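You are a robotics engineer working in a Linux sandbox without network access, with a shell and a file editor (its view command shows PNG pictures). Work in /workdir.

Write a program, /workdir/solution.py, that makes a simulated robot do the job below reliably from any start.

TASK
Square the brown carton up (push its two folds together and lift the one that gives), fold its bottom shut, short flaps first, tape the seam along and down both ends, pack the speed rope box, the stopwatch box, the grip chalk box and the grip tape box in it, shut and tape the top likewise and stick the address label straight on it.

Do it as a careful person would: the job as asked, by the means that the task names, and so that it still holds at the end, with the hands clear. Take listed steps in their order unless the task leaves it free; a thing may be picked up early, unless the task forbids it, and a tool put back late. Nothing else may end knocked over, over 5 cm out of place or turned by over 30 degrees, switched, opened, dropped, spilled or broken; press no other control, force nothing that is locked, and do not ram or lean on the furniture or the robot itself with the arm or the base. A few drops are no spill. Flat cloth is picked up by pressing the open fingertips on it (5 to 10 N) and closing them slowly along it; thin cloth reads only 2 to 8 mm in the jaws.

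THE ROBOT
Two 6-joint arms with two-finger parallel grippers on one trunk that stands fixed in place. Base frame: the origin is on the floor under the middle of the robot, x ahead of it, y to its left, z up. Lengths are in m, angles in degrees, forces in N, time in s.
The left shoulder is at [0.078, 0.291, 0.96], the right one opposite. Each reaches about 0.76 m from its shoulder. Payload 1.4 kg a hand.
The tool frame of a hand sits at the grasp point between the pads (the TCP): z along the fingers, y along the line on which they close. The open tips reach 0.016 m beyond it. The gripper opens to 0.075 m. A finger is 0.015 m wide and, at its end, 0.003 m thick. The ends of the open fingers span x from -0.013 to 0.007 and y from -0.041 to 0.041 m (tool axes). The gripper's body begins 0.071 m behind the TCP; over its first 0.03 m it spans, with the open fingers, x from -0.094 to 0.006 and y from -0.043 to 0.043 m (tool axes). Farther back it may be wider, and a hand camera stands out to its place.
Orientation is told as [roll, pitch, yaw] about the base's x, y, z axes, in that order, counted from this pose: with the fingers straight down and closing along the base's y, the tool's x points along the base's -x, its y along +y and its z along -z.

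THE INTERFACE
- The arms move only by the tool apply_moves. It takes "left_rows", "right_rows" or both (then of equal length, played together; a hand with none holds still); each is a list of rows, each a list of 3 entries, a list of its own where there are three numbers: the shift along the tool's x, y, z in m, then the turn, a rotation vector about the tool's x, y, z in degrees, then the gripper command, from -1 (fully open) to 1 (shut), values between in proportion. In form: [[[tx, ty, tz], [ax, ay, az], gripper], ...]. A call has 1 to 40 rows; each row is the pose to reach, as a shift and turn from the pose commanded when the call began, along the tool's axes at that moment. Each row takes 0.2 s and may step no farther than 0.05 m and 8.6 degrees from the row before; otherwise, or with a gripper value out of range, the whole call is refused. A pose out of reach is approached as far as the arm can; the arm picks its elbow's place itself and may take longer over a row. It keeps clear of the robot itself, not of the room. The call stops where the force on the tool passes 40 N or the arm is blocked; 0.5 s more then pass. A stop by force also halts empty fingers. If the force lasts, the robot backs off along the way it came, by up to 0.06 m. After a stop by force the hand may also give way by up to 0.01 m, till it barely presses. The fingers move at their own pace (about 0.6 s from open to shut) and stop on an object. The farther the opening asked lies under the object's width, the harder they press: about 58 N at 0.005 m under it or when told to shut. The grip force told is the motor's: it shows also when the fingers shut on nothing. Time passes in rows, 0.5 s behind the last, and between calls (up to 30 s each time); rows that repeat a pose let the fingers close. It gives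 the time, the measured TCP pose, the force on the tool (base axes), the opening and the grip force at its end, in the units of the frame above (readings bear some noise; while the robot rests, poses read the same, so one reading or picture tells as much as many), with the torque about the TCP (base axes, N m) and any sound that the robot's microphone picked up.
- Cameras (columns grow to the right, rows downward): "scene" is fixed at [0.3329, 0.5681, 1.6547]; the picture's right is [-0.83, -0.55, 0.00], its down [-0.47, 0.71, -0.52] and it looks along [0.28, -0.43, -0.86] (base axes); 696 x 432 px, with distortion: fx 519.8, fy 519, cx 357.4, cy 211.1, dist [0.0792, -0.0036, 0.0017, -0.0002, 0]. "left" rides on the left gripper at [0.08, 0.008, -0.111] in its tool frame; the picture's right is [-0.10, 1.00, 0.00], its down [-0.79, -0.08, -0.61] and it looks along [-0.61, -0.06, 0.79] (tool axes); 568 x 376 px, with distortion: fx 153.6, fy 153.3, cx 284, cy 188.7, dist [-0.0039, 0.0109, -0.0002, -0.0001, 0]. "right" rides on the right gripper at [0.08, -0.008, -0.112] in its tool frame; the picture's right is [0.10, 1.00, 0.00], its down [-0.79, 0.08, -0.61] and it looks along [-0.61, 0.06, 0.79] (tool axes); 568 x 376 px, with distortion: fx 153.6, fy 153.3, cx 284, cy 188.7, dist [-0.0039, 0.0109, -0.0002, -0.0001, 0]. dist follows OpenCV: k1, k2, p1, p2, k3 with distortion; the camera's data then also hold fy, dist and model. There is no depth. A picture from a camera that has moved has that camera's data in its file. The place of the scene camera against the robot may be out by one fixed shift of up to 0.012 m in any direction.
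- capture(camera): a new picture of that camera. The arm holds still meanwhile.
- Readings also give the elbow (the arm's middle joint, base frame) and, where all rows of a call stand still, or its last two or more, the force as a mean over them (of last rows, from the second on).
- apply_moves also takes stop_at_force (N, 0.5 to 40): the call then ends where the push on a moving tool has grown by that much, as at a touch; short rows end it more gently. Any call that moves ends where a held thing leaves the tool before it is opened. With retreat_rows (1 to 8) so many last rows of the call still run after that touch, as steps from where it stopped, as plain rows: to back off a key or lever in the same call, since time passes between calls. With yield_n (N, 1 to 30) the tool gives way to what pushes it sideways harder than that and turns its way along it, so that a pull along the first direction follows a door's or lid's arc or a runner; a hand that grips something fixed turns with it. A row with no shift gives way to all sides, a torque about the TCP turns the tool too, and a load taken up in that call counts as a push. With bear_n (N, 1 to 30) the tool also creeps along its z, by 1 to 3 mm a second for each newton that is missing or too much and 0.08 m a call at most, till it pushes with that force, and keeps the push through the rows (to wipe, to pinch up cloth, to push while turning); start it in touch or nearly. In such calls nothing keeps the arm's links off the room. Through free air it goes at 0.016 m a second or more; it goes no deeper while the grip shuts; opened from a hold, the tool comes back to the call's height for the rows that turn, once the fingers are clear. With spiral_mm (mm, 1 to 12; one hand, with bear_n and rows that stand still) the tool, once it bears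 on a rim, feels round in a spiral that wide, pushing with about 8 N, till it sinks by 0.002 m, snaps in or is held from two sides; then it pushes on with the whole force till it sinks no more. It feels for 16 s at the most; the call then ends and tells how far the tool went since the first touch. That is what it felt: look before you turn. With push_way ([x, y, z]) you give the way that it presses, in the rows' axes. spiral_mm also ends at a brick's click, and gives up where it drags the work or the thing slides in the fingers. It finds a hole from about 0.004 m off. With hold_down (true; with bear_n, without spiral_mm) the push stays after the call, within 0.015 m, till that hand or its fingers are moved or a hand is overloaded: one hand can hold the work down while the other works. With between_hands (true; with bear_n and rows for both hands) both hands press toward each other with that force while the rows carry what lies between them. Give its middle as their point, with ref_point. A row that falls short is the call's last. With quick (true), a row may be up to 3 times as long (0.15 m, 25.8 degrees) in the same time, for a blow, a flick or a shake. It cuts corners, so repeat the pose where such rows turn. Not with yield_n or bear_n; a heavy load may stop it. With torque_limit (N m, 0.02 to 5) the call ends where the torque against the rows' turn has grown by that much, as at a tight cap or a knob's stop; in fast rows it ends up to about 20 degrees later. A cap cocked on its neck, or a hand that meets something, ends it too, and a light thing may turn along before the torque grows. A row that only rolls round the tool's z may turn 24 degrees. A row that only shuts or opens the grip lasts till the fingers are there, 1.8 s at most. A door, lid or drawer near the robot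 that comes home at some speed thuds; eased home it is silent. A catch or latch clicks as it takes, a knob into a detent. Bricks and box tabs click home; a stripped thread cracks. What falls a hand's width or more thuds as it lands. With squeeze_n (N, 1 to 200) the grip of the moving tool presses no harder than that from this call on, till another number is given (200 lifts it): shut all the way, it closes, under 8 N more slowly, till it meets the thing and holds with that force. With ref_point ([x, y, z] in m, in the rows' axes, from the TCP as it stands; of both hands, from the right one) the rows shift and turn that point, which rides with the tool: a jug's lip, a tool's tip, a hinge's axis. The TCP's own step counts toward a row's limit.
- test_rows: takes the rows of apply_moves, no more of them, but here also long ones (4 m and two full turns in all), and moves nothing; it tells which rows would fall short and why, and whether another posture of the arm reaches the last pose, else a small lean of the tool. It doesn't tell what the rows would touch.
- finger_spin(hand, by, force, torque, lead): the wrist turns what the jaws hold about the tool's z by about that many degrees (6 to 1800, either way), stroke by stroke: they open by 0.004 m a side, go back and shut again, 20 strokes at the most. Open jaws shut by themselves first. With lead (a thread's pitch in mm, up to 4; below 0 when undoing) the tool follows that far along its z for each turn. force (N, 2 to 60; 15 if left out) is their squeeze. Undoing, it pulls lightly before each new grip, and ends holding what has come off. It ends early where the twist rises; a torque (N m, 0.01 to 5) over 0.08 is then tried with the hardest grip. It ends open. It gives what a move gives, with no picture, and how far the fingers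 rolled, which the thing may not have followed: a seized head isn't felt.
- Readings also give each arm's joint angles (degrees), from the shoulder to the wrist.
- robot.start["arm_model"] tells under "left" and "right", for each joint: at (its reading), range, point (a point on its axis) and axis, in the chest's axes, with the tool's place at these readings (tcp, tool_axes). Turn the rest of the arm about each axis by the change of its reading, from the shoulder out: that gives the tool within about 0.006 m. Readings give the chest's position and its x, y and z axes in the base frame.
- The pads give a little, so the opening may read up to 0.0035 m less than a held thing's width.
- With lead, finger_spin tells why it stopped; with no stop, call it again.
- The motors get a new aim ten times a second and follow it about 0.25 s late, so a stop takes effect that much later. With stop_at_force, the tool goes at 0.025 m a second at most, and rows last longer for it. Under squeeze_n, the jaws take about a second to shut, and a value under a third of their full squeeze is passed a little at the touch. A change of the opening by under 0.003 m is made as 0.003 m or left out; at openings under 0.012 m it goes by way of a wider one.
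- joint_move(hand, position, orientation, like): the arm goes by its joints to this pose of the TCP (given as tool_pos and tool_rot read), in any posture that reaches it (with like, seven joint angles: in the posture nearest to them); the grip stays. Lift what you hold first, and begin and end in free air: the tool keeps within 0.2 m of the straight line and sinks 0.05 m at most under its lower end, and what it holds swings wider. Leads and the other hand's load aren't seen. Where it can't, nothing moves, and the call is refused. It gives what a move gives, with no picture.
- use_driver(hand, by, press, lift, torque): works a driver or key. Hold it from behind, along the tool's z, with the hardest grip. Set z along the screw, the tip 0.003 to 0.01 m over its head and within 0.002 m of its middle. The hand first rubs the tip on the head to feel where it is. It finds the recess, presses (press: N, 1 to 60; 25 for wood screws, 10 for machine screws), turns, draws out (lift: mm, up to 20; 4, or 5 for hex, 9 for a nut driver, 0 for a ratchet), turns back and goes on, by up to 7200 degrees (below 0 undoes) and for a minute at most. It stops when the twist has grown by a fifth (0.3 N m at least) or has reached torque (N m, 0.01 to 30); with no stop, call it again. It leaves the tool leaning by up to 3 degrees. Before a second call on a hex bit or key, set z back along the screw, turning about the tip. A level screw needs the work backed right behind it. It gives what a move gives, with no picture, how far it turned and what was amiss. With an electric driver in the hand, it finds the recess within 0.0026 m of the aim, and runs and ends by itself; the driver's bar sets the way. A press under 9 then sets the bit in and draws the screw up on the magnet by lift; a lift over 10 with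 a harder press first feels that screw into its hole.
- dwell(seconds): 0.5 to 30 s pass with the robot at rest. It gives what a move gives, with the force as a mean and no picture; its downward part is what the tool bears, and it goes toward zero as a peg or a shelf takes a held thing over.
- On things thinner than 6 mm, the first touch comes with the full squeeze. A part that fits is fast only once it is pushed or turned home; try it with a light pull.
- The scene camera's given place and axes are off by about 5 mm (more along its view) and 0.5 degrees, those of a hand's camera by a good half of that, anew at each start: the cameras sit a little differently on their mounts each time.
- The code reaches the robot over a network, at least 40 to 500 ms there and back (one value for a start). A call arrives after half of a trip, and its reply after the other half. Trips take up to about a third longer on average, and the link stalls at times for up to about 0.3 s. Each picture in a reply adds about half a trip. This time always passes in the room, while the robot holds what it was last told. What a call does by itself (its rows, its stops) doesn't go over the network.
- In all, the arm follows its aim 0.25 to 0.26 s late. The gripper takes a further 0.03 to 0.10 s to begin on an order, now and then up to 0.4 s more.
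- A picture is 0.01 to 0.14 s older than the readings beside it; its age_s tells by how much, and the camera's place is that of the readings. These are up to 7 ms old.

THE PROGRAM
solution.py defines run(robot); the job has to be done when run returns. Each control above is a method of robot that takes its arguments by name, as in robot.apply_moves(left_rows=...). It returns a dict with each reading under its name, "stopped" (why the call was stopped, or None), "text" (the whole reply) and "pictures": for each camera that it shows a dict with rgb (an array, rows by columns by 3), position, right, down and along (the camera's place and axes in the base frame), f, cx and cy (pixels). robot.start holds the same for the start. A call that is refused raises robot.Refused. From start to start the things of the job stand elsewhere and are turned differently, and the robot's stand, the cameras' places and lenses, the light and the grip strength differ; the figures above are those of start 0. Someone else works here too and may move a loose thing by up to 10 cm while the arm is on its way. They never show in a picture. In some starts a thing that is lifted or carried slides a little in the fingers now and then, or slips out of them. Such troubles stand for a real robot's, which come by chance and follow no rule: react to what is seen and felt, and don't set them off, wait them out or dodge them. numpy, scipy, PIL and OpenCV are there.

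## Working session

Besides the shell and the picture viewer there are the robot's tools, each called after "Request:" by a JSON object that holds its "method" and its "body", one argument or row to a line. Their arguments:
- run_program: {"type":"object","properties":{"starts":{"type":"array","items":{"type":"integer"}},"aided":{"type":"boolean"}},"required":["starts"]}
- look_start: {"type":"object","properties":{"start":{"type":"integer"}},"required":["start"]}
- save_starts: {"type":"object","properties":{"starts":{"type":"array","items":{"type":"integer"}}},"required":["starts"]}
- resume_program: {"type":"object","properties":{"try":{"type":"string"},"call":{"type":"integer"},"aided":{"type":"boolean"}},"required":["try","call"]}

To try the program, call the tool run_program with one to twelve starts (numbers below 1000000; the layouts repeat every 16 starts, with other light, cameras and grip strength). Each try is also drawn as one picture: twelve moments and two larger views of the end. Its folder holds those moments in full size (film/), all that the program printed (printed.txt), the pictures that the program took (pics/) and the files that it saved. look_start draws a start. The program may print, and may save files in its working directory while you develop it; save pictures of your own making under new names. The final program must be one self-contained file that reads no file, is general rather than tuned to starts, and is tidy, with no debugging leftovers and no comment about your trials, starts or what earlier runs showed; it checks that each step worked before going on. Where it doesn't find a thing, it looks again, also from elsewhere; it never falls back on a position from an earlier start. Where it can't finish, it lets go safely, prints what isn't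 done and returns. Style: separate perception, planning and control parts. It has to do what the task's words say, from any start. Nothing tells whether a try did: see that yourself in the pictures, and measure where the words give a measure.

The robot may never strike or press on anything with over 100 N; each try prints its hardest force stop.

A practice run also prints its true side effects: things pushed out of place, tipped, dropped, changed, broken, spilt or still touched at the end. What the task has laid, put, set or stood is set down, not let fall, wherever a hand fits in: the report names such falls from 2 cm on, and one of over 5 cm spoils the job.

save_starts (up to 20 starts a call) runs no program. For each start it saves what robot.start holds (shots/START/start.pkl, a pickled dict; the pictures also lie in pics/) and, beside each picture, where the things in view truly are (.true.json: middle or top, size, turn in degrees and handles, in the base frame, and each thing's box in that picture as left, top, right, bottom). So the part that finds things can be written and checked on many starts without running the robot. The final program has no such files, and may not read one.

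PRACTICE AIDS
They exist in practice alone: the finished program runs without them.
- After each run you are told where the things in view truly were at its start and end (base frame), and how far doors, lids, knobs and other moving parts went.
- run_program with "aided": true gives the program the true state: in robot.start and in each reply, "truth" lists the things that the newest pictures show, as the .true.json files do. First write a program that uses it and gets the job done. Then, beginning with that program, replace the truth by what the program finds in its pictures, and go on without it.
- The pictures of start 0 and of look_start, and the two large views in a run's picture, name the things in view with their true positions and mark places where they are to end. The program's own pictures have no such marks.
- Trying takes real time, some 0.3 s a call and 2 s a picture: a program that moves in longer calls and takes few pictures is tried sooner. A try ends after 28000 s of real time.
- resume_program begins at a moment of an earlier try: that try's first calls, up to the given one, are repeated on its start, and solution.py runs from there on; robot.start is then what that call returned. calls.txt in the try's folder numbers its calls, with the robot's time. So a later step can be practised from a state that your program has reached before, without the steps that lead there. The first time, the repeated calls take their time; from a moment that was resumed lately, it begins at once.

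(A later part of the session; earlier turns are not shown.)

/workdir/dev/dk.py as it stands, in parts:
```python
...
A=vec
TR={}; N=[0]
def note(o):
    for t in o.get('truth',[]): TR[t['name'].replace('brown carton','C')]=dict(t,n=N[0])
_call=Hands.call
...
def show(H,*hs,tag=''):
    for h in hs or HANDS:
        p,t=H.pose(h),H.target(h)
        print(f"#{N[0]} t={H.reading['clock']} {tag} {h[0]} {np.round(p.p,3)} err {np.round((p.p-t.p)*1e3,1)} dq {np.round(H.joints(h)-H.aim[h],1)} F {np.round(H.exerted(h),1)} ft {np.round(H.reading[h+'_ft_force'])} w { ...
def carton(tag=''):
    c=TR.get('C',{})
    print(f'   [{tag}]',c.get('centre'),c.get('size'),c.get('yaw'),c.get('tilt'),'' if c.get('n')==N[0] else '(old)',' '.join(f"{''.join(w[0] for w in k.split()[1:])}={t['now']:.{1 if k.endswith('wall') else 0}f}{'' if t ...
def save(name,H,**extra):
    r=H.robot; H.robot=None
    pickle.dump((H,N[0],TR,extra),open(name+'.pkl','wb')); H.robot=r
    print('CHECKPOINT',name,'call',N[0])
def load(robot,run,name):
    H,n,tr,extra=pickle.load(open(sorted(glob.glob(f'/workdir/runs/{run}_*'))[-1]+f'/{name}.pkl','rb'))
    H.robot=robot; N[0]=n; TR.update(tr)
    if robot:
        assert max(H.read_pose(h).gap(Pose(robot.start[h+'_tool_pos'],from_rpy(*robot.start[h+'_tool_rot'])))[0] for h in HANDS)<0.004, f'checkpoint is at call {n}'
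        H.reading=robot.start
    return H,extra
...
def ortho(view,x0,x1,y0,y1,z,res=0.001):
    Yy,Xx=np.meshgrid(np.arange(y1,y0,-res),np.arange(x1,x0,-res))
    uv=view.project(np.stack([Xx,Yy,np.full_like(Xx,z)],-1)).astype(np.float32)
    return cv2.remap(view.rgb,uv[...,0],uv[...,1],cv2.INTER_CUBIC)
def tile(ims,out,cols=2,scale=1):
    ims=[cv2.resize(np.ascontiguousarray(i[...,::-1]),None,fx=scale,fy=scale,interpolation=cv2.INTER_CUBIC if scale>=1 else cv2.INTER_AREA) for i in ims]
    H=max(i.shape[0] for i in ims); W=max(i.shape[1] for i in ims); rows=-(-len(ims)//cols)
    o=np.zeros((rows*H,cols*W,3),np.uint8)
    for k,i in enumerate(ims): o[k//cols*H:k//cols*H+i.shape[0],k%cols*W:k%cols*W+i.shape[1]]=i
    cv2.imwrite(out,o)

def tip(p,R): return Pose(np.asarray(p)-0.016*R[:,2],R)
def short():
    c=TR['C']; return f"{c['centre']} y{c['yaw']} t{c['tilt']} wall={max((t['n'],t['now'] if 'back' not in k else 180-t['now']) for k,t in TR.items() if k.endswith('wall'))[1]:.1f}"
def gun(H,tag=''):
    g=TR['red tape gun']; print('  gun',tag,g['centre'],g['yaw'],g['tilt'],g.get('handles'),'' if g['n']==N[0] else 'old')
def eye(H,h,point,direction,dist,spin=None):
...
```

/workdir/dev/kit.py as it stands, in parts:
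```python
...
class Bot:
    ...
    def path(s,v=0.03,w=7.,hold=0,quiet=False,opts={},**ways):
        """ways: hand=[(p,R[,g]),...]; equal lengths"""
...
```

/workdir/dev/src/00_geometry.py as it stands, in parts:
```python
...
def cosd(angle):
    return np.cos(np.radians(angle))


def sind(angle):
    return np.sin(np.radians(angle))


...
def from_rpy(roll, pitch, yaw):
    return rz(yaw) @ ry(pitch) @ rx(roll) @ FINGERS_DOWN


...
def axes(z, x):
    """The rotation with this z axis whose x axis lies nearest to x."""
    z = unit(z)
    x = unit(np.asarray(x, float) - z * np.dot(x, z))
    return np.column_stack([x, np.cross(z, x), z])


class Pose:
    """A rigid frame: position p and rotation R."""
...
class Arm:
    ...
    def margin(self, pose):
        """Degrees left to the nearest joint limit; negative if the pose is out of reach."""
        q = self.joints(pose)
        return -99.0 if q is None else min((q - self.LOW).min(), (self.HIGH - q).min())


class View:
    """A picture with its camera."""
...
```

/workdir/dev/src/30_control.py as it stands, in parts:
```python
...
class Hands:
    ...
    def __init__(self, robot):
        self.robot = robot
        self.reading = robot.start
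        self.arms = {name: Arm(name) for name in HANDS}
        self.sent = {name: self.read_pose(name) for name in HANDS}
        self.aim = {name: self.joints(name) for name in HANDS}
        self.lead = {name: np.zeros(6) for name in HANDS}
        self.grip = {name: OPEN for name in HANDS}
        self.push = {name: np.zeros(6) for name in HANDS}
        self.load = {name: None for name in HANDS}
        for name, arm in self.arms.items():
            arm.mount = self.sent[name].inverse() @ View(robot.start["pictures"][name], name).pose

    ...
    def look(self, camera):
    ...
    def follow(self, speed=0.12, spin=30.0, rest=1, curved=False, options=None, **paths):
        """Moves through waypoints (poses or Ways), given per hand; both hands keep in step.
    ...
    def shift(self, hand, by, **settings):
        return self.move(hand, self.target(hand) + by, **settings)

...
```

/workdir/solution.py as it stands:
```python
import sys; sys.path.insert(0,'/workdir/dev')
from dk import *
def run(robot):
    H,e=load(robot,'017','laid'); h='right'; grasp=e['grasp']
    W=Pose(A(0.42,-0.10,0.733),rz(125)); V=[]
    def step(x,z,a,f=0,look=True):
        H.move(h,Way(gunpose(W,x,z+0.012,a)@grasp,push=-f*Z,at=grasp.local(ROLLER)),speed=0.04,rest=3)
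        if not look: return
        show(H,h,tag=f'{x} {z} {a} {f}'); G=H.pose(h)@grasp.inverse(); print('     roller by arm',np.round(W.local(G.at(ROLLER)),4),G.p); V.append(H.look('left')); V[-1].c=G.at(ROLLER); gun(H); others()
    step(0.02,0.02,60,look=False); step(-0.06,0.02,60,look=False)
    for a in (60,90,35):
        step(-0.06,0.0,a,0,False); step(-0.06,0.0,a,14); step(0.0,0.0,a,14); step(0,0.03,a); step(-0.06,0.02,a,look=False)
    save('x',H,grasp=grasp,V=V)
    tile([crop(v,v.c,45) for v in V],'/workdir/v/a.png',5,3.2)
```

View /workdir/v/a.png

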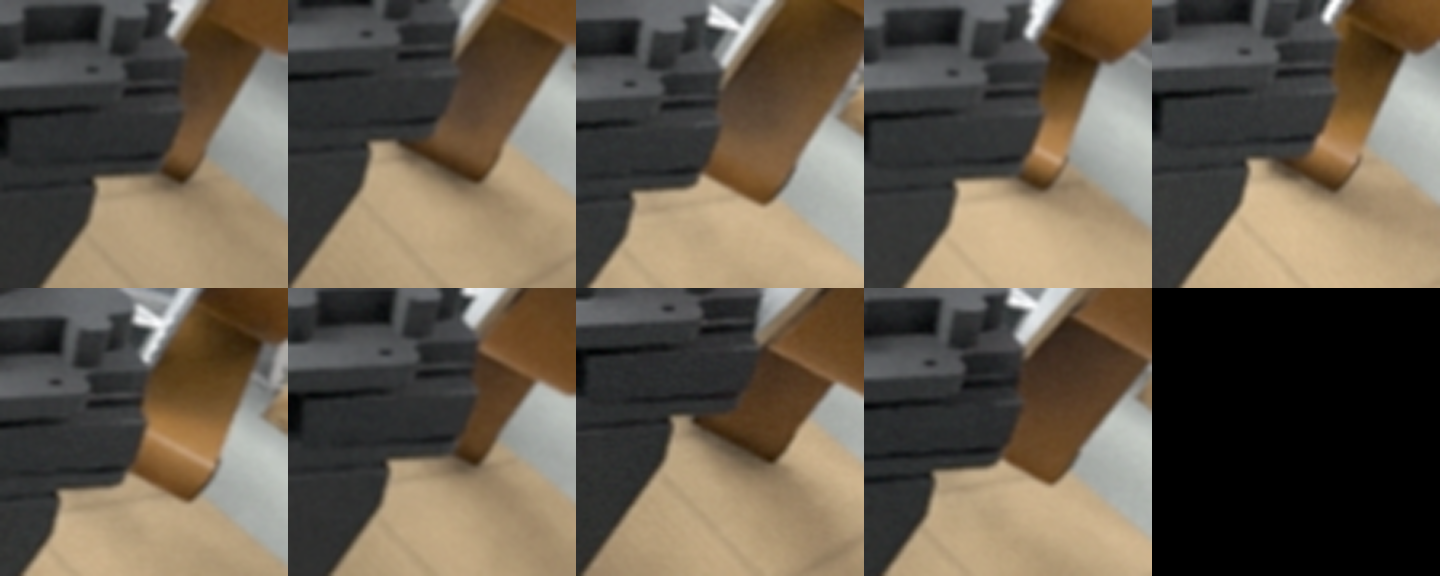

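```bash
cd /workdir
cat > dev/an8.py <<'E'
import sys; sys.path.insert(0,'/workdir/dev')
from dk import *
arms={h:Arm(h) for h in HANDS}
def press(h,B,theta,beta,flip,off=(0,0)):
    """B: frame with y along the flip axis; theta: direction of fingers in wall plane (0 down, 90 forward)"""
    s=1 if h=='right' else -1
    d=A(sind(theta),0,-cosd(theta)); z=d*cosd(beta)+s*Y*sind(beta)
    R=axes(z,flip*(s*Y*cosd(beta)-d*sind(beta)))
    return B@tip(A(off[0],-s*0.1,off[1]),R)
if __name__=='__main__':
  for flip in (1,-1):
   for beta in (35,50,65):
    print('flip',flip,'beta',beta)
    for x,y,z in [(0.38,0,0.80),(0.45,0,0.80),(0.52,0,0.80),(0.38,0,0.87),(0.45,0,0.87),(0.52,0,0.87),(0.45,0,0.97)]:
        B=Pose((x,y,z))
        print(x,z,' '.join(f'{t}:{arms["right"].margin(press("right",B,t,beta,flip)):3.0f}' for t in range(-75,151,15)))
E
python3 dev/an8.py
```

```text
flip 1 beta 35
0.38 0.8 -75:-38 -60:-15 -45:  6 -30: 18 -15: 16 0: 15 15: 15 30: 15 45: 17 60: -3 75:-32 90:-52 105:-64 120:-72 135:-77 150:-81
0.45 0.8 -75:-99 -60:-99 -45:-18 -30: 11 -15: 18 0: 17 15: 17 30: 18 45: 19 60: 15 75:-12 90:-32 105:-47 120:-57 135:-63 150:-66
0.52 0.8 -75:-99 -60:-99 -45:-99 -30:-99 -15: 17 0: 19 15: 19 30: 19 45: 21 60: 23 75:  5 90:-16 105:-31 120:-41 135:-47 150:-49
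0.38 0.87 -75:-41 -60:-22 -45: -4 -30: 15 -15: 16 0: 15 15: 15 30: 15 45: 17 60: 11 75:-14 90:-43 105:-62 120:-72 135:-79 150:-84
0.45 0.87 -75:-99 -60:-99 -45:-29 -30:  0 -15: 18 0: 17 15: 17 30: 18 45: 19 60: 22 75:  3 90:-23 105:-42 120:-55 135:-63 150:-69
0.52 0.87 -75:-99 -60:-99 -45:-99 -30:-99 -15:  5 0: 19 15: 19 30: 19 45: 21 60: 23 75: 16 90: -7 105:-26 120:-39 135:-48 150:-53
0.45 0.97 -75:-99 -60:-99 -45:-99 -30:-21 -15:  3 0: 17 15: 17 30: 18 45: 19 60: 22 75: 25 90:  4 105:-23 120:-43 135:-56 150:-65
flip 1 beta 50
0.38 0.8 -75:-21 -60: -3 -45: 16 -30: 21 -15: 20 0: 19 15: 19 30: 20 45: 21 60:  0 75:-23 90:-42 105:-55 120:-66 135:-73 150:-80
0.45 0.8 -75:-99 -60:-29 -45: -2 -30: 20 -15: 21 0: 21 15: 21 30: 21 45: 22 60: 18 75: -5 90:-24 105:-38 120:-50 135:-58 150:-65
0.52 0.8 -75:-99 -60:-99 -45:-99 -30: -9 -15: 22 0: 22 15: 22 30: 22 45: 23 60: 25 75: 11 90: -8 105:-23 120:-34 135:-43 150:-48
0.38 0.87 -75:-27 -60:-11 -45:  6 -30: 21 -15: 20 0: 19 15: 19 30: 20 45: 21 60: 18 75: -8 90:-32 105:-50 120:-63 135:-73 150:-80
0.45 0.87 -75:-99 -60:-33 -45:-10 -30: 11 -15: 21 0: 21 15: 21 30: 21 45: 22 60: 24 75:  8 90:-14 105:-32 120:-46 135:-57 150:-65
0.52 0.87 -75:-99 -60:-99 -45:-99 -30:-99 -15: 16 0: 22 15: 22 30: 22 45: 23 60: 25 75: 21 90:  0 105:-17 120:-31 135:-42 150:-50
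0.45 0.97 -75:-99 -60:-50 -45:-27 -30: -7 -15: 13 0: 21 15: 21 30: 21 45: 22 60: 24 75: 26 90:  9 105:-14 120:-33 135:-47 150:-58
flip 1 beta 65
0.38 0.8 -75: -9 -60:  8 -45: 21 -30: 22 -15: 21 0: 21 15: 21 30: 22 45: 23 60:  7 75:-13 90:-30 105:-44 120:-56 135:-67 150:-76
0.45 0.8 -75:-30 -60:-10 -45: 10 -30: 22 -15: 22 0: 22 15: 23 30: 23 45: 24 60: 23 75:  4 90:-13 105:-28 120:-41 135:-51 150:-61
0.52 0.8 -75:-99 -60:-99 -45:-99 -30:  9 -15: 23 0: 23 15: 23 30: 24 45: 25 60: 25 75: 19 90:  2 105:-13 120:-25 135:-36 150:-44
0.38 0.87 -75:-15 -60:  0 -45: 17 -30: 22 -15: 21 0: 21 15: 21 30: 22 45: 23 60: 21 75: -1 90:-20 105:-37 120:-52 135:-64 150:-74
0.45 0.87 -75:-33 -60:-16 -45:  3 -30: 21 -15: 22 0: 22 15: 23 30: 23 45: 24 60: 25 75: 14 90: -5 105:-22 120:-36 135:-48 150:-59
0.52 0.87 -75:-99 -60:-99 -45:-28 -30:  3 -15: 23 0: 23 15: 23 30: 24 45: 25 60: 25 75: 25 90:  9 105: -7 120:-22 135:-34 150:-44
0.45 0.97 -75:-44 -60:-29 -45:-12 -30:  5 -15: 22 0: 22 15: 23 30: 23 45: 24 60: 25 75: 26 90: 14 105: -5 120:-22 135:-37 150:-50
flip -1 beta 35
0.38 0.8 -75:-99 -60:-99 -45: -5 -30: 20 -15: 43 0: 55 15: 42 30: 28 45: 16 60: -0 75:-34 90:-55 105:-66 120:-71 135:-73 150:-73
0.45 0.8 -75:-99 -60:-99 -45:-99 -30: -1 -15: 29 0: 50 15: 51 30: 43 45: 31 60: 14 75:-16 90:-38 105:-51 120:-58 135:-60 150:-60
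0.52 0.8 -75:-99 -60:-99 -45:-99 -30:-99 -15:  3 0: 41 15: 47 30: 46 45: 44 60: 27 75: -0 90:-22 105:-36 120:-44 135:-47 150:-42
0.38 0.87 -75:-99 -60:-99 -45:-16 -30:  8 -15: 29 0: 49 15: 49 30: 34 45: 21 60: 10 75:-12 90:-47 105:-65 120:-73 135:-77 150:-78
0.45 0.87 -75:-99 -60:-99 -45:-99 -30:-20 -15: 17 0: 41 15: 51 30: 49 45: 34 60: 24 75:  2 90:-28 105:-48 120:-58 135:-63 150:-65
0.52 0.87 -75:-99 -60:-99 -45:-99 -30:-99 -15:-99 0: 28 15: 47 30: 46 45: 44 60: 39 75: 13 90:-13 105:-32 120:-43 135:-49 150:-50
0.45 0.97 -75:-99 -60:-99 -45:-99 -30:-99 -15: -9 0: 19 15: 41 30: 50 45: 47 60: 33 75: 22 90:  2 105:-29 120:-49 135:-59 150:-64
flip -1 beta 50
0.38 0.8 -75:-99 -60:-19 -45:  7 -30: 30 -15: 36 0: 40 15: 37 30: 24 45: 15 60:-10 75:-39 90:-57 105:-66 120:-70 135:-73 150:-74
0.45 0.8 -75:-99 -60:-99 -45:-99 -30: 12 -15: 36 0: 40 15: 43 30: 41 45: 31 60:  9 75:-18 90:-37 105:-49 120:-56 135:-60 150:-61
0.52 0.8 -75:-99 -60:-99 -45:-99 -30:-99 -15: 19 0: 39 15: 42 30: 43 45: 41 60: 23 75: -1 90:-20 105:-34 120:-42 135:-46 150:-45
0.38 0.87 -75:-99 -60:-27 -45: -3 -30: 18 -15: 36 0: 40 15: 43 30: 29 45: 17 60:  8 75:-19 90:-49 105:-64 120:-72 135:-75 150:-78
0.45 0.87 -75:-99 -60:-99 -45:-99 -30:  1 -15: 26 0: 40 15: 43 30: 45 45: 33 60: 23 75: -1 90:-27 105:-45 120:-55 135:-61 150:-64
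0.52 0.87 -75:-99 -60:-99 -45:-99 -30:-99 -15:  5 0: 37 15: 42 30: 43 45: 41 60: 37 75: 12 90:-11 105:-29 120:-40 135:-47 150:-50
0.45 0.97 -75:-99 -60:-99 -45:-99 -30:-99 -15:  5 0: 28 15: 43 30: 46 45: 43 60: 31 75: 22 90:  2 105:-26 120:-44 135:-55 150:-62
flip -1 beta 65
0.38 0.8 -75:-30 -60: -5 -45: 18 -30: 20 -15: 22 0: 25 15: 27 30: 25 45: 17 60:-11 75:-35 90:-51 105:-60 120:-66 135:-70 150:-73
0.45 0.8 -75:-99 -60:-99 -45: -3 -30: 20 -15: 22 0: 24 15: 26 30: 29 45: 31 60:  8 75:-14 90:-31 105:-43 120:-51 135:-57 150:-60
0.52 0.8 -75:-99 -60:-99 -45:-99 -30:-99 -15: 22 0: 24 15: 26 30: 27 45: 29 60: 24 75:  3 90:-14 105:-27 120:-36 135:-42 150:-44
0.38 0.87 -75:-34 -60:-13 -45:  8 -30: 20 -15: 22 0: 25 15: 27 30: 27 45: 18 60: 12 75:-18 90:-42 105:-57 120:-66 135:-71 150:-75
0.45 0.87 -75:-99 -60:-99 -45:-13 -30: 14 -15: 22 0: 24 15: 26 30: 29 45: 31 60: 25 75:  0 90:-21 105:-38 120:-49 135:-56 150:-62
0.52 0.87 -75:-99 -60:-99 -45:-99 -30:-99 -15: 19 0: 24 15: 26 30: 27 45: 29 60: 31 75: 14 90: -6 105:-22 120:-34 135:-42 150:-47
0.45 0.97 -75:-99 -60:-99 -45:-99 -30: -6 -15: 17 0: 24 15: 26 30: 29 45: 31 60: 32 75: 26 90:  5 105:-18 120:-36 135:-48 150:-57
```

```bash
cd /workdir; cat > dev/an9.py <<'E'
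import sys; sys.path.insert(0,'/workdir/dev')
from dk import *
def truth(k):
    T={}
    for c in ('scene','left','right'):
        d=json.load(open(f'/workdir/shots/{k}/pics/000_{c}.true.json'))
        for t in (d if isinstance(d,list) else d['things']): T[t['name']]=t
    return T
if __name__=='__main__':
  ims=[]; res=0.0028
  for k in range(16):
    s=pickle.load(open(f'shots/{k}/start.pkl','rb')); T=truth(k)
    ims_=[ortho(View(s['pictures'][c],c),0.15,0.95,-0.65,0.5,0.722,res) for c in ('scene',)]
    im=(ims_[0]*0.8).astype(np.uint8)
    px=lambda p:np.stack([(0.5-p[...,1])/res,(0.95-p[...,0])/res],-1).round().astype(np.int32)
    for n,t in T.items():
        col={'speed rope box':(255,120,0),'stopwatch box':(0,100,255),'grip chalk box':(0,255,0),'grip tape box':(200,0,255),'address label':(255,255,255),'red tape gun':(255,0,0),'brown carton':(255,255,0)}.get(n)
        if not col: continue
        P=Pose(t['centre'],rz(t['yaw'])); a,b=t['size'][0]/2,t['size'][1]/2; c=[(-a,-b,0),(a,-b,0),(a,b,0),(-a,b,0)]
        if n=='brown carton': c=[(-0.1,-0.123,0),(0.25,-0.123,0),(0.25,0.123,0),(-0.1,0.123,0)]
        cv2.polylines(im,[px(P.at(np.array(c)))],True,col,1)
    for x in (0.3,0.4,0.5,0.6,0.7):
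        for y in (-0.4,-0.2,0,0.2): cv2.circle(im,tuple(map(int,px(A(x,y)))),2 if y==0 and x==0.5 else 1,(0,255,255),-1)
    cv2.putText(im,str(k),(4,16),0,0.6,(255,255,0),2); ims.append(im)
  tile(ims,'v/a.png',4)
E
python3 dev/an9.py
```

```text
(no output)
```

View /workdir/v/a.png

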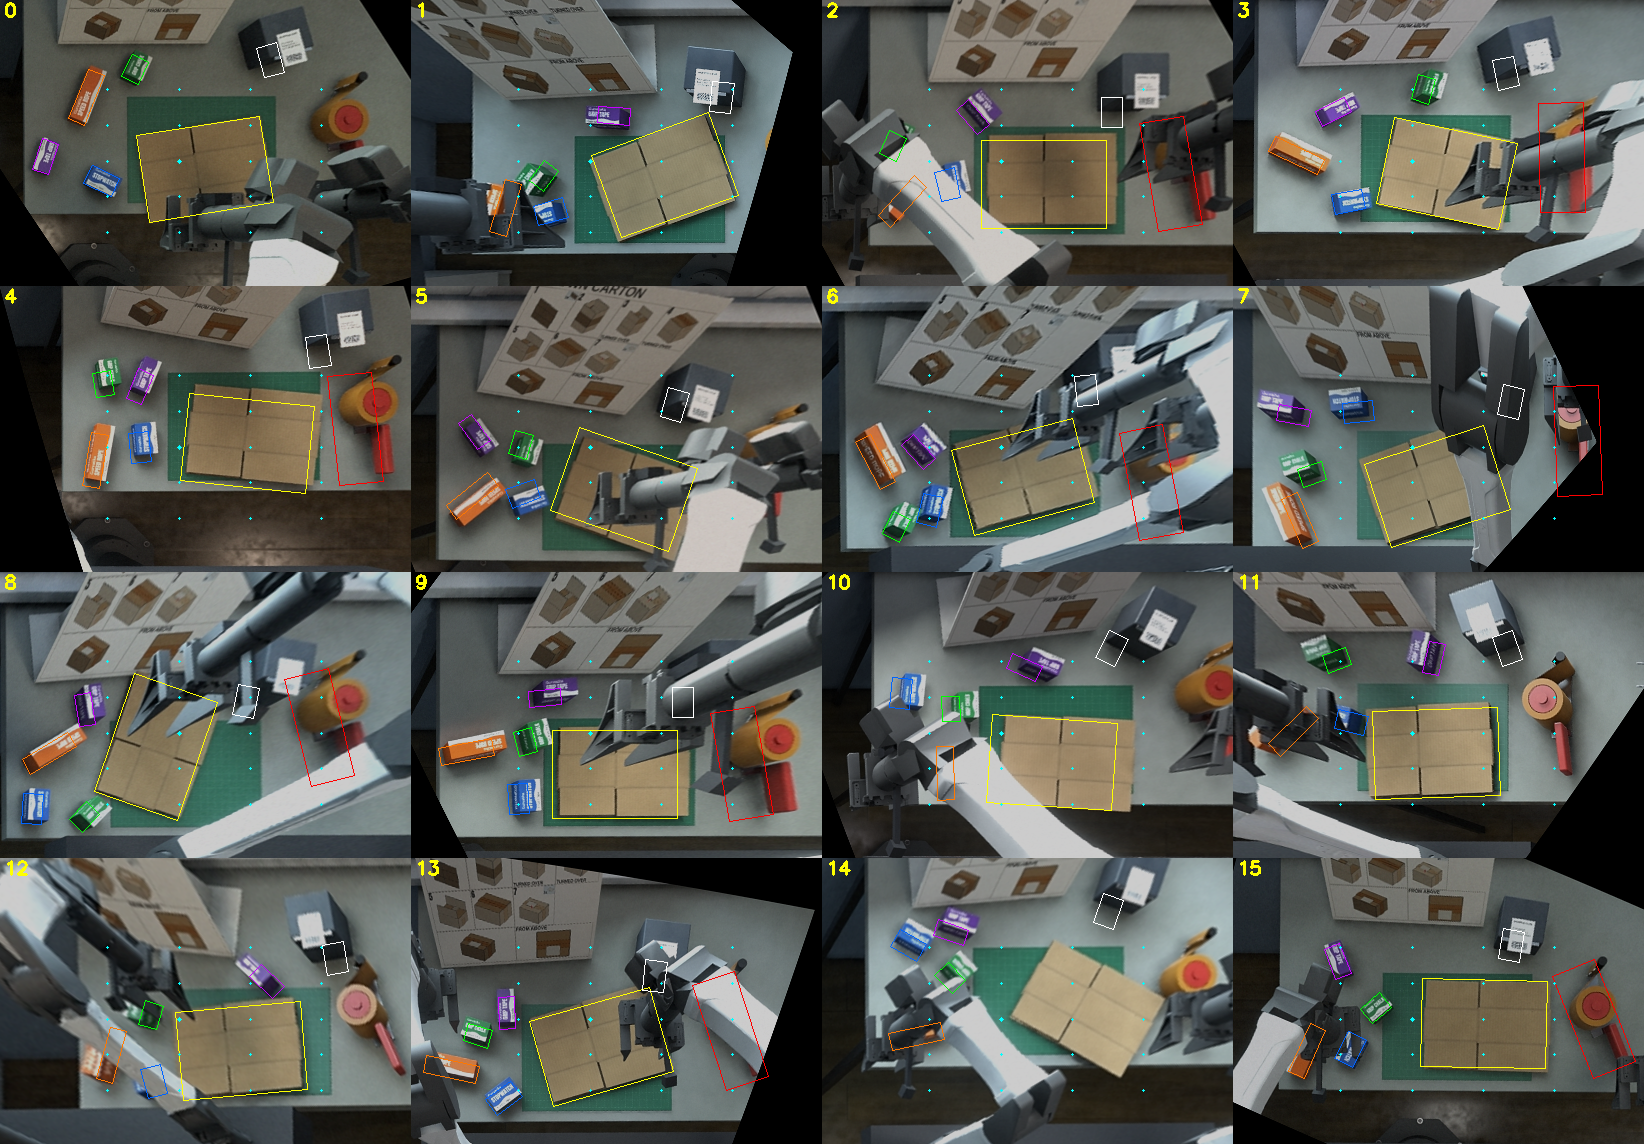

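```bash
cd /workdir; ls runs/010_start9 runs/011_start9 runs/012_start9 | head -50; for r in 010 011 012; do echo == $r; cat runs/${r}_start9/solution.py 2>/dev/null; grep CHECK runs/${r}_start9/printed.txt; done; tail -12 runs/012_start9/printed.txt | cut -c1-220
```

```text
runs/010_start9:
calls.txt
film
film.png
pics
printed.txt
solution.py
sq.pkl

runs/011_start9:
calls.txt
film
film.png
pics
printed.txt
solution.py

runs/012_start9:
calls.txt
film
film.png
pics
printed.txt
solution.py
sq.pkl
== 010
import sys; sys.path.insert(0,'/workdir/dev')
from dk import *
def run(robot):
    H=fresh(robot,9); C=Pose(TR['C']['centre'],rz(TR['C']['yaw'])); C.p[2]=0.722
    RL=from_rpy(-42,-10,0); u=C.R[:,0]
    def RR(a): return from_rpy(18-0.3*a,-10,0)
    H.follow(curved=True,left=[Way(tip(C.at(-0.115,0,0.12),RL),SHUT)],right=[Way(tip(C.at(0.275,0,0.12),RR(0)),SHUT)])
    H.follow(left=[tip(C.at(-0.115,0,0.02),RL)],right=[tip(C.at(0.275,0,0.02),RR(0))],rest=3)
    H.follow(left=[Way(tip(C.at(-0.115,0,0.0),RL),push=-2*Z)],right=[tip(C.at(0.275,0,0.003),RR(0))],speed=0.03,rest=3); show(H)
    H.follow(left=[tip(C.at(-0.104,0,0),RL)],right=[tip(C.at(0.253,0,0.003),RR(0))],speed=0.03,rest=3); show(H)
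    def ways(a):
        d=C.R@A(0.2+0.15*cosd(a),0,0.15*sind(a)); L=np.linalg.norm(d); d/=L
        F=min(22,0.7*L/(0.03*sind(max(a,1)))+1)
        c=C.at(0.1+0.15*cosd(a),0,0.004+0.15*sind(a)); R=RR(a); at=A(0,0.005,0.010)
        return Way(push=F*(d@u)*u-2*Z),Way(Pose(c-R@at,R),push=-F*d,at=at)
    last=2
    for a in (2,10,20,30,45,60,75,90):
        w=[ways(x) for x in np.linspace(last,a,4)[1:]]; last=a
        H.follow(left=[x[0] for x in w],right=[x[1] for x in w],speed=0.04,rest=2); show(H)
        H.look('right'); carton(a)
    H.look('scene'); H.look('left')
    save('sq',H,C=C)
    for a in (75,60,45):
        w=[ways(x) for x in np.linspace(last,a,4)[1:]]; last=a
        for x in w: x[0].push=-2*Z; x[1].push=FREE
        H.follow(left=[x[0] for x in w],right=[x[1] for x in w],speed=0.04,rest=2); show(H,'right')
        H.look('right'); carton(a)
    H.shift('right',A(0,-0.05,0.03)); H.look('right'); carton(); H.call('dwell',seconds=10); H.look('scene'); carton()
CHECKPOINT sq call 22
== 011
import sys; sys.path.insert(0,'/workdir/dev')
from dk import *
def run(robot):
    H,e=load(robot,'010','sq'); C=e['C']; u=C.R[:,0]
    C=Pose(TR['C']['centre'],rz(TR['C']['yaw'])); C.p[2]=0.722
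    def way(a,F):
        d=C.R@A(0.2+0.15*cosd(a),0,0.15*sind(a)); d=unit(unit(d)+0.4*Z)
        c=C.at(0.1+0.152*cosd(a)+0.003,0,0.005+0.152*sind(a)); R=from_rpy(max(18-0.3*a,-25),-10,0); at=A(0,0.005,0.004)
        return Way(Pose(c-R@at,R),push=-F*d,at=at)
    H.move('right',way(102,3),speed=0.04); H.look('right'); print(short()); show(H,'right')
    H.move('left',Way(push=FREE),Way(H.target('left')+A(0,0.06,0.07)),H.target('left')+A(-0.05,0.2,0.2)); H.look('right'); print(short())
    last=102
    for top in (120,135,150):
        H.move('right',*[way(a,3) for a in np.linspace(last,top,5)[1:]],speed=0.04,rest=3); H.look('right'); print(top,short()); show(H,'right')
        last=top-45
        for k in (15,30,45):
            H.move('right',*[way(a,0) for a in np.linspace(top-k+15,top-k,3)[1:]],speed=0.04,rest=3); H.look('right'); print('  back',top-k,short()); show(H,'right')
        H.look('scene')
    H.move('right',*[way(a,0) for a in np.linspace(last,60,6)[1:]],speed=0.04,rest=3); H.look('right'); print('  back',short()); show(H,'right')
    H.shift('right',A(0,-0.05,0.03)); H.look('right'); print(short()); H.call('dwell',seconds=20); H.look('scene'); print(short())
== 012
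import sys; sys.path.insert(0,'/workdir/dev')
from dk import *
def run(robot):
    H,e=load(robot,'010','sq'); C=e['C']; u=C.R[:,0]
    C=Pose(TR['C']['centre'],rz(TR['C']['yaw'])); C.p[2]=0.722
    def way(a,F):
        d=C.R@A(0.2+0.15*cosd(a),0,0.15*sind(a)); d=unit(unit(d)+0.4*Z)
        c=C.at(0.1+0.152*cosd(a)+0.003,0,0.005+0.152*sind(a)); R=from_rpy(-9,-10-np.clip(a-96,0,30)*0.7,0); at=A(0,0.005,0.004)
        return Way(Pose(c-R@at,R),push=-F*d,at=at)
    H.move('right',way(102,3),speed=0.04)
    H.move('left',Way(push=FREE),Way(H.target('left')+A(0,0.06,0.07)),H.target('left')+A(-0.05,0.25,0.2))
    last=102
    for top in (135,150):
        H.move('right',*[way(a,3) for a in np.linspace(last,top,7)[1:]],speed=0.04,rest=3); H.look('right'); print(top,short()); show(H,'right'); H.look('scene')
        last=top-60
        for k in (30,45,60):
            H.move('right',*[way(a,0) for a in np.linspace(top-k+(15 if k>30 else 30),top-k,4)[1:]],speed=0.04,rest=3); H.look('right'); print('  back',top-k,short())
    H.move('right',*[way(a,0) for a in np.linspace(last,65,6)[1:]],speed=0.04,rest=3); H.look('right'); print('  back',short())
    H.shift('right',A(0,-0.05,0.03)); H.look('right'); print(short()); H.call('dwell',seconds=20); H.look('scene'); print(short())
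    save('sq',H)
CHECKPOINT sq call 48
  back 105 [0.387, -0.002, 0.724] y-91.0 t0 wall=106.8
  back 90 [0.387, -0.002, 0.724] y-91.0 t0 wall=90.5
  back 75 [0.387, -0.002, 0.724] y-91.0 t0 wall=74.2
150 [0.406, 0.023, 0.724] y-91.0 t0 wall=135.0
#35 t=59.6  r [0.399 0.038 0.844] err [14.6  4.2 36.7] dq [ 0.3 -2.9 -2.3  1.6  3.9 -0.7] F [  2.9   3.2 -13.6] ft [-2. -5. 14.] w 0.0
  back 120 [0.394, -0.003, 0.724] y-93.0 t0 wall=123.8
  back 105 [0.393, -0.003, 0.724] y-93.0 t0 wall=105.8
  back 90 [0.393, -0.003, 0.724] y-93.0 t0 wall=90.6
  back [0.393, -0.003, 0.724] y-93.0 t0 wall=63.7
[0.393, -0.003, 0.724] y-93.0 t0 wall=63.7
[0.393, -0.003, 0.724] y-93.0 t0 wall=63.7
CHECKPOINT sq call 48
```

```bash
cd /workdir; cat > dev/an8.py <<'E'
import sys; sys.path.insert(0,'/workdir/dev')
from dk import *
arms={h:Arm(h) for h in HANDS}
def tube(m,psi,phi):
    "frame at tube centre; x along the long walls to the right, y toward top flaps"
    zc=0.722+max(0.123*sind(phi)+0.068*cosd(phi),0)+0.01*sind(2*phi)
    return Pose((m[0],m[1],zc),rz(psi-180)@rx(-phi))
def pinch(head,cam,gx,tilt=0):
    z=A(sind(head),cosd(head),0); R=rx(-tilt)@axes(z,cam*np.cross(Z,z))
    return Pose(A(0.033+gx,-0.048,0.068)+rx(-tilt)@A(0,-0.05,0),R)
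res=[]
mats=[(0.385,-0.06),(0.42,-0.1),(0.45,-0.02),(0.535,-0.05),(0.5,-0.17)]
for h in HANDS:
  for psi0,psi1 in [(70,90),(90,90),(90,120),(105,105),(120,120),(70,70)]:
    for head in range(-80,81,10):
      for cam in (1,-1):
        for gx in (-0.07,0,0.07):
          for tilt in (0,20):
            if abs(head)>55 and gx*head>=0: continue
            m=[min(arms[h].margin(tube(M,psi0+(psi1-psi0)*phi/90,phi)@pinch(head,cam,gx,tilt*(1-phi/90))) for phi in (0,30,60,90)) for M in mats]
            res.append((min(m),h,psi0,psi1,head,cam,gx,tilt,np.round(m)))
res.sort(key=lambda r:-r[0])
for r in res[:14]: print(r[1:])
print()
for r in [r for r in res if r[2]==90 and r[7]==0][:6]: print(r[1:])
for r in [r for r in res if r[2]==90 and r[7]==20][:6]: print(r[1:])
E
python3 dev/an8.py
```

```text
('left', 120, 120, 50, 1, -0.07, 20, array([32., 35., 26., 33., 32.]))
('left', 120, 120, 60, 1, -0.07, 20, array([18., 25., 12., 22., 39.]))
('right', 70, 70, -50, -1, -0.07, 20, array([13.,  6., 21.,  7.,  4.]))
('left', 90, 120, 50, 1, -0.07, 20, array([ 3., 12.,  3., 17., 27.]))
('right', 70, 70, -40, -1, 0, 20, array([13.,  7., 23., 14.,  2.]))
('left', 105, 105, 60, 1, -0.07, 20, array([ 3., 11.,  0., 14., 27.]))
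('left', 120, 120, 70, 1, -0.07, 20, array([ 4., 12., -0., 12., 28.]))
('left', 70, 90, 80, 1, -0.07, 20, array([-2.,  6.,  4.,  5., 21.]))
('right', 70, 70, -30, -1, 0.07, 20, array([ 7., -2., 18., 14., -1.]))
('left', 90, 120, 60, 1, -0.07, 20, array([-7.,  4., -4., 13., 21.]))
('left', 105, 105, 70, 1, -0.07, 20, array([-8.,  2., -9.,  7., 19.]))
('left', 120, 120, 50, 1, -0.07, 0, array([-4.,  5., -9.,  4., 23.]))
('right', 70, 70, -50, -1, 0, 20, array([ -1., -10.,   9.,  12.,  -8.]))
('left', 120, 120, 80, 1, -0.07, 20, array([ -8.,   1., -10.,   5.,  19.]))

('left', 90, 90, 70, -1, -0.07, 0, array([-28., -25., -19.,  -9., -28.]))
('left', 90, 120, 50, 1, -0.07, 0, array([-34., -21., -35., -14.,   1.]))
('left', 90, 90, 80, 1, -0.07, 0, array([-38., -23., -30.,  -9.,   0.]))
('left', 90, 120, 80, 1, -0.07, 0, array([-38., -23., -30.,  -9.,   0.]))
('left', 90, 120, 60, 1, -0.07, 0, array([-38., -23., -36., -14.,  -1.]))
('left', 90, 120, 70, 1, -0.07, 0, array([-40., -24., -34., -12.,  -1.]))
('left', 90, 120, 50, 1, -0.07, 20, array([ 3., 12.,  3., 17., 27.]))
('left', 90, 120, 60, 1, -0.07, 20, array([-7.,  4., -4., 13., 21.]))
('left', 90, 120, 70, 1, -0.07, 20, array([-15.,  -3.,  -8.,  10.,  16.]))
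('left', 90, 90, 80, 1, -0.07, 20, array([-21.,  -8., -12.,   6.,  12.]))
('left', 90, 120, 80, 1, -0.07, 20, array([-21.,  -8., -12.,   6.,  12.]))
('left', 90, 90, 70, -1, -0.07, 20, array([-20., -25.,  -7.,  -9., -28.]))
```

```bash
cd /workdir; cat > dev/an8.py <<'E'
import sys; sys.path.insert(0,'/workdir/dev')
from dk import *
arms={h:Arm(h) for h in HANDS}
def press(h,B,theta,beta,gam=0):
    s=1 if h=='right' else -1
    R=ry(-theta)@from_rpy(s*beta,0,0)@rz(s*gam)
    return B@Pose(A(0,-s*0.1,0)-R@A(0,s*0.041,0.012),R)
if __name__=='__main__':
  for h in HANDS:
   for beta in (20,35,50):
    print(h,'beta',beta)
    for x,y,z in [(0.36,-0.06,0.80),(0.42,-0.06,0.80),(0.48,-0.1,0.80),(0.42,-0.06,0.87),(0.48,-0.1,0.87)]:
        B=Pose((x,y,z))
        print(x,z,' '.join(f'{t}:{arms[h].margin(press(h,B,t,beta)):3.0f}' for t in range(-50,81,10)))
E
python3 dev/an8.py
```

```text
left beta 20
0.36 0.8 -50:-15 -40:  3 -30: 18 -20: 31 -10: 45 0: 58 10: 58 20: 48 30: 39 40: 31 50: 24 60: 18 70:  1 80:-23
0.42 0.8 -50:-99 -40:-99 -30: -4 -20: 17 -10: 33 0: 48 10: 63 20: 63 30: 53 40: 44 50: 36 60: 30 70: 10 80:-11
0.48 0.8 -50:-99 -40:-99 -30:-99 -20:-99 -10:  7 0: 34 10: 52 20: 68 30: 74 40: 63 50: 55 60: 42 70: 23 80:  5
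0.42 0.87 -50:-99 -40:-99 -30:-99 -20:  5 -10: 21 0: 36 10: 50 20: 63 30: 58 40: 49 50: 39 60: 32 70: 25 80:  8
0.48 0.87 -50:-99 -40:-99 -30:-99 -20:-99 -10:-99 0: 21 10: 39 20: 55 30: 70 40: 68 50: 58 60: 49 70: 38 80: 19
left beta 35
0.36 0.8 -50:  4 -40: 18 -30: 32 -20: 45 -10: 52 0: 55 10: 52 20: 44 30: 36 40: 29 50: 23 60: 13 70: -7 80:-27
0.42 0.8 -50:-99 -40: -3 -30: 15 -20: 31 -10: 46 0: 55 10: 58 20: 59 30: 50 40: 43 50: 36 60: 23 70:  5 80:-12
0.48 0.8 -50:-99 -40:-99 -30:-99 -20:-99 -10: 32 0: 49 10: 59 20: 62 30: 66 40: 62 50: 51 60: 35 70: 19 80:  3
0.42 0.87 -50:-99 -40:-12 -30:  6 -20: 21 -10: 35 0: 48 10: 58 20: 61 30: 54 40: 46 50: 38 60: 31 70: 24 80:  5
0.48 0.87 -50:-99 -40:-99 -30:-99 -20:-99 -10: 20 0: 38 10: 53 20: 62 30: 66 40: 65 50: 56 60: 49 70: 33 80: 16
left beta 50
0.36 0.8 -50: 21 -40: 30 -30: 33 -20: 35 -10: 38 0: 41 10: 43 20: 43 30: 37 40: 31 50: 23 60:  8 70: -8 80:-23
0.42 0.8 -50:  1 -40: 17 -30: 32 -20: 35 -10: 38 0: 40 10: 42 20: 45 30: 47 40: 46 50: 35 60: 20 70:  6 80: -9
0.48 0.8 -50:-99 -40:-99 -30:  9 -20: 33 -10: 38 0: 41 10: 44 20: 46 30: 49 40: 52 50: 45 60: 32 70: 19 80:  6
0.42 0.87 -50: -5 -40:  9 -30: 23 -20: 35 -10: 38 0: 40 10: 42 20: 45 30: 47 40: 47 50: 41 60: 36 70: 22 80:  7
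0.48 0.87 -50:-99 -40:-99 -30:  4 -20: 24 -10: 38 0: 41 10: 44 20: 46 30: 49 40: 52 50: 54 60: 44 70: 31 80: 18
right beta 20
0.36 0.8 -50:-11 -40:  3 -30: 16 -20: 28 -10: 41 0: 54 10: 50 20: 40 30: 30 40: 20 50: 12 60:  5 70:-19 80:-50
0.42 0.8 -50:-99 -40:-99 -30: -0 -20: 16 -10: 31 0: 46 10: 61 20: 55 30: 44 40: 35 50: 26 60: 19 70: -0 80:-25
0.48 0.8 -50:-99 -40:-99 -30:-99 -20:-99 -10: 15 0: 33 10: 50 20: 67 30: 61 40: 50 50: 40 60: 33 70: 13 80: -9
0.42 0.87 -50:-99 -40:-99 -30:-11 -20:  5 -10: 19 0: 33 10: 47 20: 61 30: 51 40: 40 50: 30 60: 21 70: 14 80: -1
0.48 0.87 -50:-99 -40:-99 -30:-99 -20:-99 -10:  2 0: 21 10: 37 20: 53 30: 66 40: 55 50: 44 60: 35 70: 28 80:  9
right beta 35
0.36 0.8 -50: -3 -40:  9 -30: 21 -20: 33 -10: 46 0: 53 10: 50 20: 41 30: 32 40: 24 50: 17 60: 11 70:-13 80:-38
0.42 0.8 -50:-99 -40: -9 -30:  7 -20: 21 -10: 36 0: 50 10: 53 20: 53 30: 47 40: 39 50: 31 60: 25 70:  4 80:-18
0.48 0.8 -50:-99 -40:-99 -30:-99 -20: -5 -10: 17 0: 34 10: 50 20: 51 30: 51 40: 50 50: 47 60: 39 70: 19 80: -1
0.42 0.87 -50:-99 -40:-17 -30: -3 -20: 11 -10: 24 0: 37 10: 51 20: 53 30: 52 40: 42 50: 34 60: 26 70: 20 80:  3
0.48 0.87 -50:-99 -40:-99 -30:-99 -20:-99 -10:  6 0: 23 10: 38 20: 51 30: 51 40: 50 50: 49 60: 42 70: 35 80: 14
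right beta 50
0.36 0.8 -50:  4 -40: 14 -30: 25 -20: 36 -10: 39 0: 38 10: 37 20: 37 30: 36 40: 31 50: 25 60: 21 70: -1 80:-23
0.42 0.8 -50:-15 -40: -1 -30: 12 -20: 24 -10: 37 0: 38 10: 38 20: 37 30: 36 40: 36 50: 35 60: 31 70: 12 80: -8
0.48 0.8 -50:-99 -40:-99 -30:-99 -20: -3 -10: 16 0: 31 10: 37 20: 36 30: 34 40: 33 50: 31 60: 30 70: 29 80:  9
0.42 0.87 -50:-19 -40: -8 -30:  3 -20: 15 -10: 27 0: 38 10: 38 20: 37 30: 36 40: 36 50: 35 60: 34 70: 29 80:  9
0.48 0.87 -50:-99 -40:-99 -30:-99 -20:-11 -10:  6 0: 21 10: 35 20: 36 30: 34 40: 33 50: 31 60: 30 70: 29 80: 22
```

```bash
cd /workdir; cat >> dev/dk.py <<'E'
def hull(opening=0.075):
    o=opening/2
    f=[(x,s*(o+y),0.016) for s in(-1,1) for x in(-0.0075,0.0075) for y in (0,0.003)]+[(x,s*(o+y),-0.071) for s in(-1,1) for x in(-0.07,0.002) for y in (0,0.027)]
    b=[(x,y,z) for x in(-0.094,0.006) for y in(-0.057,0.057) for z in(-0.071,-0.1)]
    c=[(x,y,z) for x in(0.06,0.105) for y in(-0.025,0.025) for z in(-0.095,-0.14)]
    return np.array(f+b+c)
def lowest(P,opening=0.075): return P.at(hull(opening))[:,2].min()
E
cat > solution.py <<'E'
import sys; sys.path.insert(0,'/workdir/dev')
from dk import *
def run(robot):
    H,e=load(robot,'012','sq'); a=63.7
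    C=Pose(TR['C']['centre'],rz(TR['C']['yaw'])); C.p[2]=0.722
    h=0.15*sind(a); T0=Pose(C.at(0.075*cosd(a),0,h/2+0.002),C.R)
    grip={}; at={}
    for hand,s,beta in (('right',1,45),('left',-1,35)):
        R=rz(90)@ry(-55)@from_rpy(s*beta,0,0); at[hand]=A(0,s*0.041,0.012)
        grip[hand]=Pose(A(s*0.102+0.025/np.tan(np.radians(a)),-0.025,0.025)-R@at[hand],R)
        print(hand,lowest(T0@grip[hand]),H.arms[hand].margin(T0@grip[hand]))
    S={'right':1,'left':-1}
    def ways(T,f,out=0,up=0): return {k:[Way((T@(grip[k]+A(S[k]*out,0,0)))+up*Z,OPEN,-S[k]*f*T.R[:,0],at[k])] for k in HANDS}
    H.shift('right',A(0,-0.03,0.06))
    H.follow(curved=True,**ways(T0,0,0.04,0.1)); H.follow(**ways(T0,0,0.02),speed=0.08); H.follow(**ways(T0,0,0),speed=0.04); H.follow(**ways(T0,7),rest=3); show(H); H.look('right'); print(short())
    def T(phi,lift=0.012):
        p=T0.p+(A(0.42,-0.04,0)-T0.p)*phi/90; p[2]=0.722+0.123*sind(phi)+(h/2+0.002)*cosd(phi)+lift
        return Pose(p,T0.R@rx(-phi))
    for seq in ((0,15,30),(45,60),(75,90)):
        w=[ways(T(p),7) for p in seq]; H.follow(speed=0.06,rest=2,**{k:[x[k][0] for x in w] for k in HANDS}); show(H); H.look('right'); print(short(),T(seq[-1]).at(-0.033,0,-h/2)); H.look('scene')
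    H.follow(**ways(T(90,0),7),speed=0.03,rest=2); H.look('right'); print(short())
    H.follow(**ways(T(90,0),0),rest=2); H.follow(**ways(T(90,0),0,0.025),speed=0.04); H.look('right'); print(short()); H.follow(**ways(T(90,0),0,0.06,0.1)); H.look('left'); H.look('right'); H.look('scene'); carton()
    save('up',H)
E
```

```text
(no output)
```

Request:
{"method": "resume_program", "body": {
  "try": "012_start9",
  "call": 48,
  "aided": true
}}

```text
start 9: the program crashed; ended at 115 s after 12 calls; force stops 0; side effects: pp carton right is still touched; pp carton left is still touched; picture: runs/020_start9/film.png
truly, at the start (base frame, m): brown carton middle [0.385, 0.005, 0.724], turned -90.0 degrees; speed rope box middle [0.447, 0.346, 0.738], turned 101.0 degrees; brown carton inside top [0.343, 0.005, 0.8], turned -90.0 degrees; stopwatch box middle [0.315, 0.2, 0.734], turned 3.0 degrees; grip chalk box middle [0.476, 0.181, 0.738], turned 15.0 degrees; grip tape box middle [0.598, 0.126, 0.737], turned -85.0 degrees; address label middle [0.586, -0.26, 0.795], turned -90.0 degrees; red tape gun middle [0.414, -0.426, 0.749], turned 10.0 degrees; brown carton left bottom flap middle [0.303, 0.03, 0.73], turned to 0.0 degrees (shut 90.0, open 0.0); brown carton left wall middle [0.385, 0.03, 0.73], turned to 2.0 degrees (shut 90.0, open 0.0); brown carton front bottom flap middle [0.299, 0.005, 0.724], turned to 0.0 degrees (shut 90.0, open 0.0); brown carton left top flap middle [0.467, 0.03, 0.73], turned to 0.0 degrees (shut 90.0, open 0.0); brown carton front top flap middle [0.471, 0.005, 0.724], turned to 0.0 degrees (shut 90.0, open 0.0); brown carton right bottom flap middle [0.303, -0.17, 0.726], turned to -0.0 degrees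 (shut 90.0, open 0.0); game ball middle [0.305, -0.715, 0.733], turned 90.0 degrees; brown carton right wall middle [0.385, -0.17, 0.726], turned to 2.0 degrees (shut 90.0, open 0.0)
truly, at the end (base frame, m): brown carton middle [0.341, -0.046, 0.841], turned -95.0 degrees; speed rope box middle [0.447, 0.346, 0.738], turned 101.0 degrees; stopwatch box middle [0.315, 0.2, 0.734], turned 3.0 degrees; grip chalk box middle [0.481, 0.19, 0.738], turned 12.0 degrees; grip tape box middle [0.598, 0.126, 0.737], turned -85.0 degrees; address label middle [0.586, -0.26, 0.795], turned -90.0 degrees; brown carton left wall middle [0.416, 0.051, 0.883], turned to 91.6 degrees (shut 90.0, open 0.0); brown carton right wall middle [0.4, -0.152, 0.874], turned to 91.6 degrees (shut 90.0, open 0.0); brown carton right bottom flap middle [0.359, -0.152, 0.946], turned to -0.0 degrees (shut 90.0, open 0.0); brown carton left bottom flap middle [0.375, 0.051, 0.954], turned to 0.0 degrees (shut 90.0, open 0.0); brown carton left top flap middle [0.456, 0.05, 0.811], turned to 0.1 degrees (shut 90.0, open 0.0); brown carton right top flap middle [0.44, -0.153, 0.802], turned to -0.0 degrees (shut 90.0, open 0.0); brown carton back wall middle [0.474, -0.056, 0.916], turned to 88.4 degrees (shut 90.0, open 0.0); brown carton back bottom flap middle [0.432, -0.055, 0.991], turned to 0.0 degrees (shut 90.0, open 0.0); brown carton back top flap middle [0.517, -0.056, 0.841], turned to 0.0 degrees (shut 90.0, open 0.0); brown carton front bottom flap middle [0.298, -0.046, 0.916], turned to 0.0 degrees (shut 90.0, open 0.0)
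truly, parts that move: brown carton left bottom flap turns from 90 (shut) to 0 (open) degrees: 0 at the start, 0 to 0 on the way, 0 at the end; brown carton left wall turns from 90 (shut) to 0 (open) degrees: 2 at the start, 2 to 135 on the way, 91.6 at the end; brown carton front bottom flap turns from 90 (shut) to 0 (open) degrees: 0 at the start, 0 to 0 on the way, 0 at the end; brown carton left top flap turns from 90 (shut) to 0 (open) degrees: 0 at the start, 0 to 0.1 on the way, 0.1 at the end; brown carton front top flap turns from 90 (shut) to 0 (open) degrees: 0 at the start, 0 to 0 on the way, 0 at the end; brown carton right bottom flap turns from 90 (shut) to 0 (open) degrees: -0 at the start, -0 to -0 on the way, -0 at the end; brown carton right wall turns from 90 (shut) to 0 (open) degrees: 2 at the start, 2 to 135 on the way, 91.6 at the end; brown carton back wall turns from 90 (shut) to 0 (open) degrees: 84 at the start, 45 to 116.3 on the way, 88.4 at the end
right 0.7468542889229921 16.777054457882286
left 0.758785737570207 21.835345352211817
#53 t=107.5  l [0.388 0.093 0.812] err [ 3.7 -1.2  3.7] dq [-0.  -0.2 -0.4 -0.3  0.2  0.3] F [ 0.1 -6.5 -0.7] ft [-3. 10.  4.] w 0.0745
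#53 t=107.5  r [ 0.373 -0.188  0.802] err [-2.  -0.1 -2.3] dq [-0.   0.5  0.3 -0.5  0.3  0.9] F [ 1.1  6.7 -1.2] ft [ 2. -8.  2.] w 0.0742
[0.396, -0.008, 0.724] y-93.0 t0 wall=65.8
#55 t=111.0  l [0.404 0.089 0.878] err [-0.4 -3.3  0.8] dq [ 0.5 -0.1  0.1 -0.5  0.1  0.5] F [-0.7 -4.9  0.8] ft [-6.  5. -0.] w 0.0745
#55 t=111.0  r [ 0.391 -0.187  0.87 ] err [-1.7  2.2 -1.3] dq [ 0.3  0.2  0.1 -0.  -0.   0.8] F [ 0.3  5.2 -0. ] ft [-6. -3. -1.] w 0.0742
[0.357, -0.045, 0.79] y-93.0 t32 wall=89.8 [ 0.369  -0.0027  0.7972]
#58 t=113.9  l [0.426 0.087 0.897] err [ 0.8 -3.7  1.2] dq [ 0.4 -0.2  0.1 -0.8 -0.1  0.1] F [-0.7 -5.3  0.2] ft [-10.   7.  -2.] w 0.0745
#58 t=113.9  r [ 0.407 -0.189  0.888] err [-2.4  1.8 -1.3] dq [ 0.4  0.1  0.1  0.3  0.3 -0.1] F [0.6 5.5 0.2] ft [-8. -2. -1.] w 0.0742
[0.341, -0.046, 0.84] y-95.0 t61 wall=91.6 [ 0.354  -0.0027  0.8415]
Traceback (most recent call last):
  File "solution.py", line 20, in run
    w=[ways(T(p),7) for p in seq]; H.follow(speed=0.06,rest=2,**{k:[x[k][0] for x in w] for k in HANDS}); show(H); H.look('right'); print(short(),T(seq[-1]).at(-0.033,0,-h/2)); H.look('scene')
                                   ~~~~~~~~^^^^^^^^^^^^^^^^^^^^^^^^^^^^^^^^^^^^^^^^^^^^^^^^^^^^^^^^^^^^^
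  File "/workdir/dev/src/30_control.py", line 143, in follow
    q = self.reach(hand, pose) if way.pose else q_before
        ~~~~~~~~~~^^^^^^^^^^^^
  File "/workdir/dev/src/30_control.py", line 160, in reach
    raise Failed(f"the {hand} hand cannot reach {np.round(pose.p, 3).tolist()}")
sol.Failed: the left hand cannot reach [0.444, 0.089, 0.871]
```

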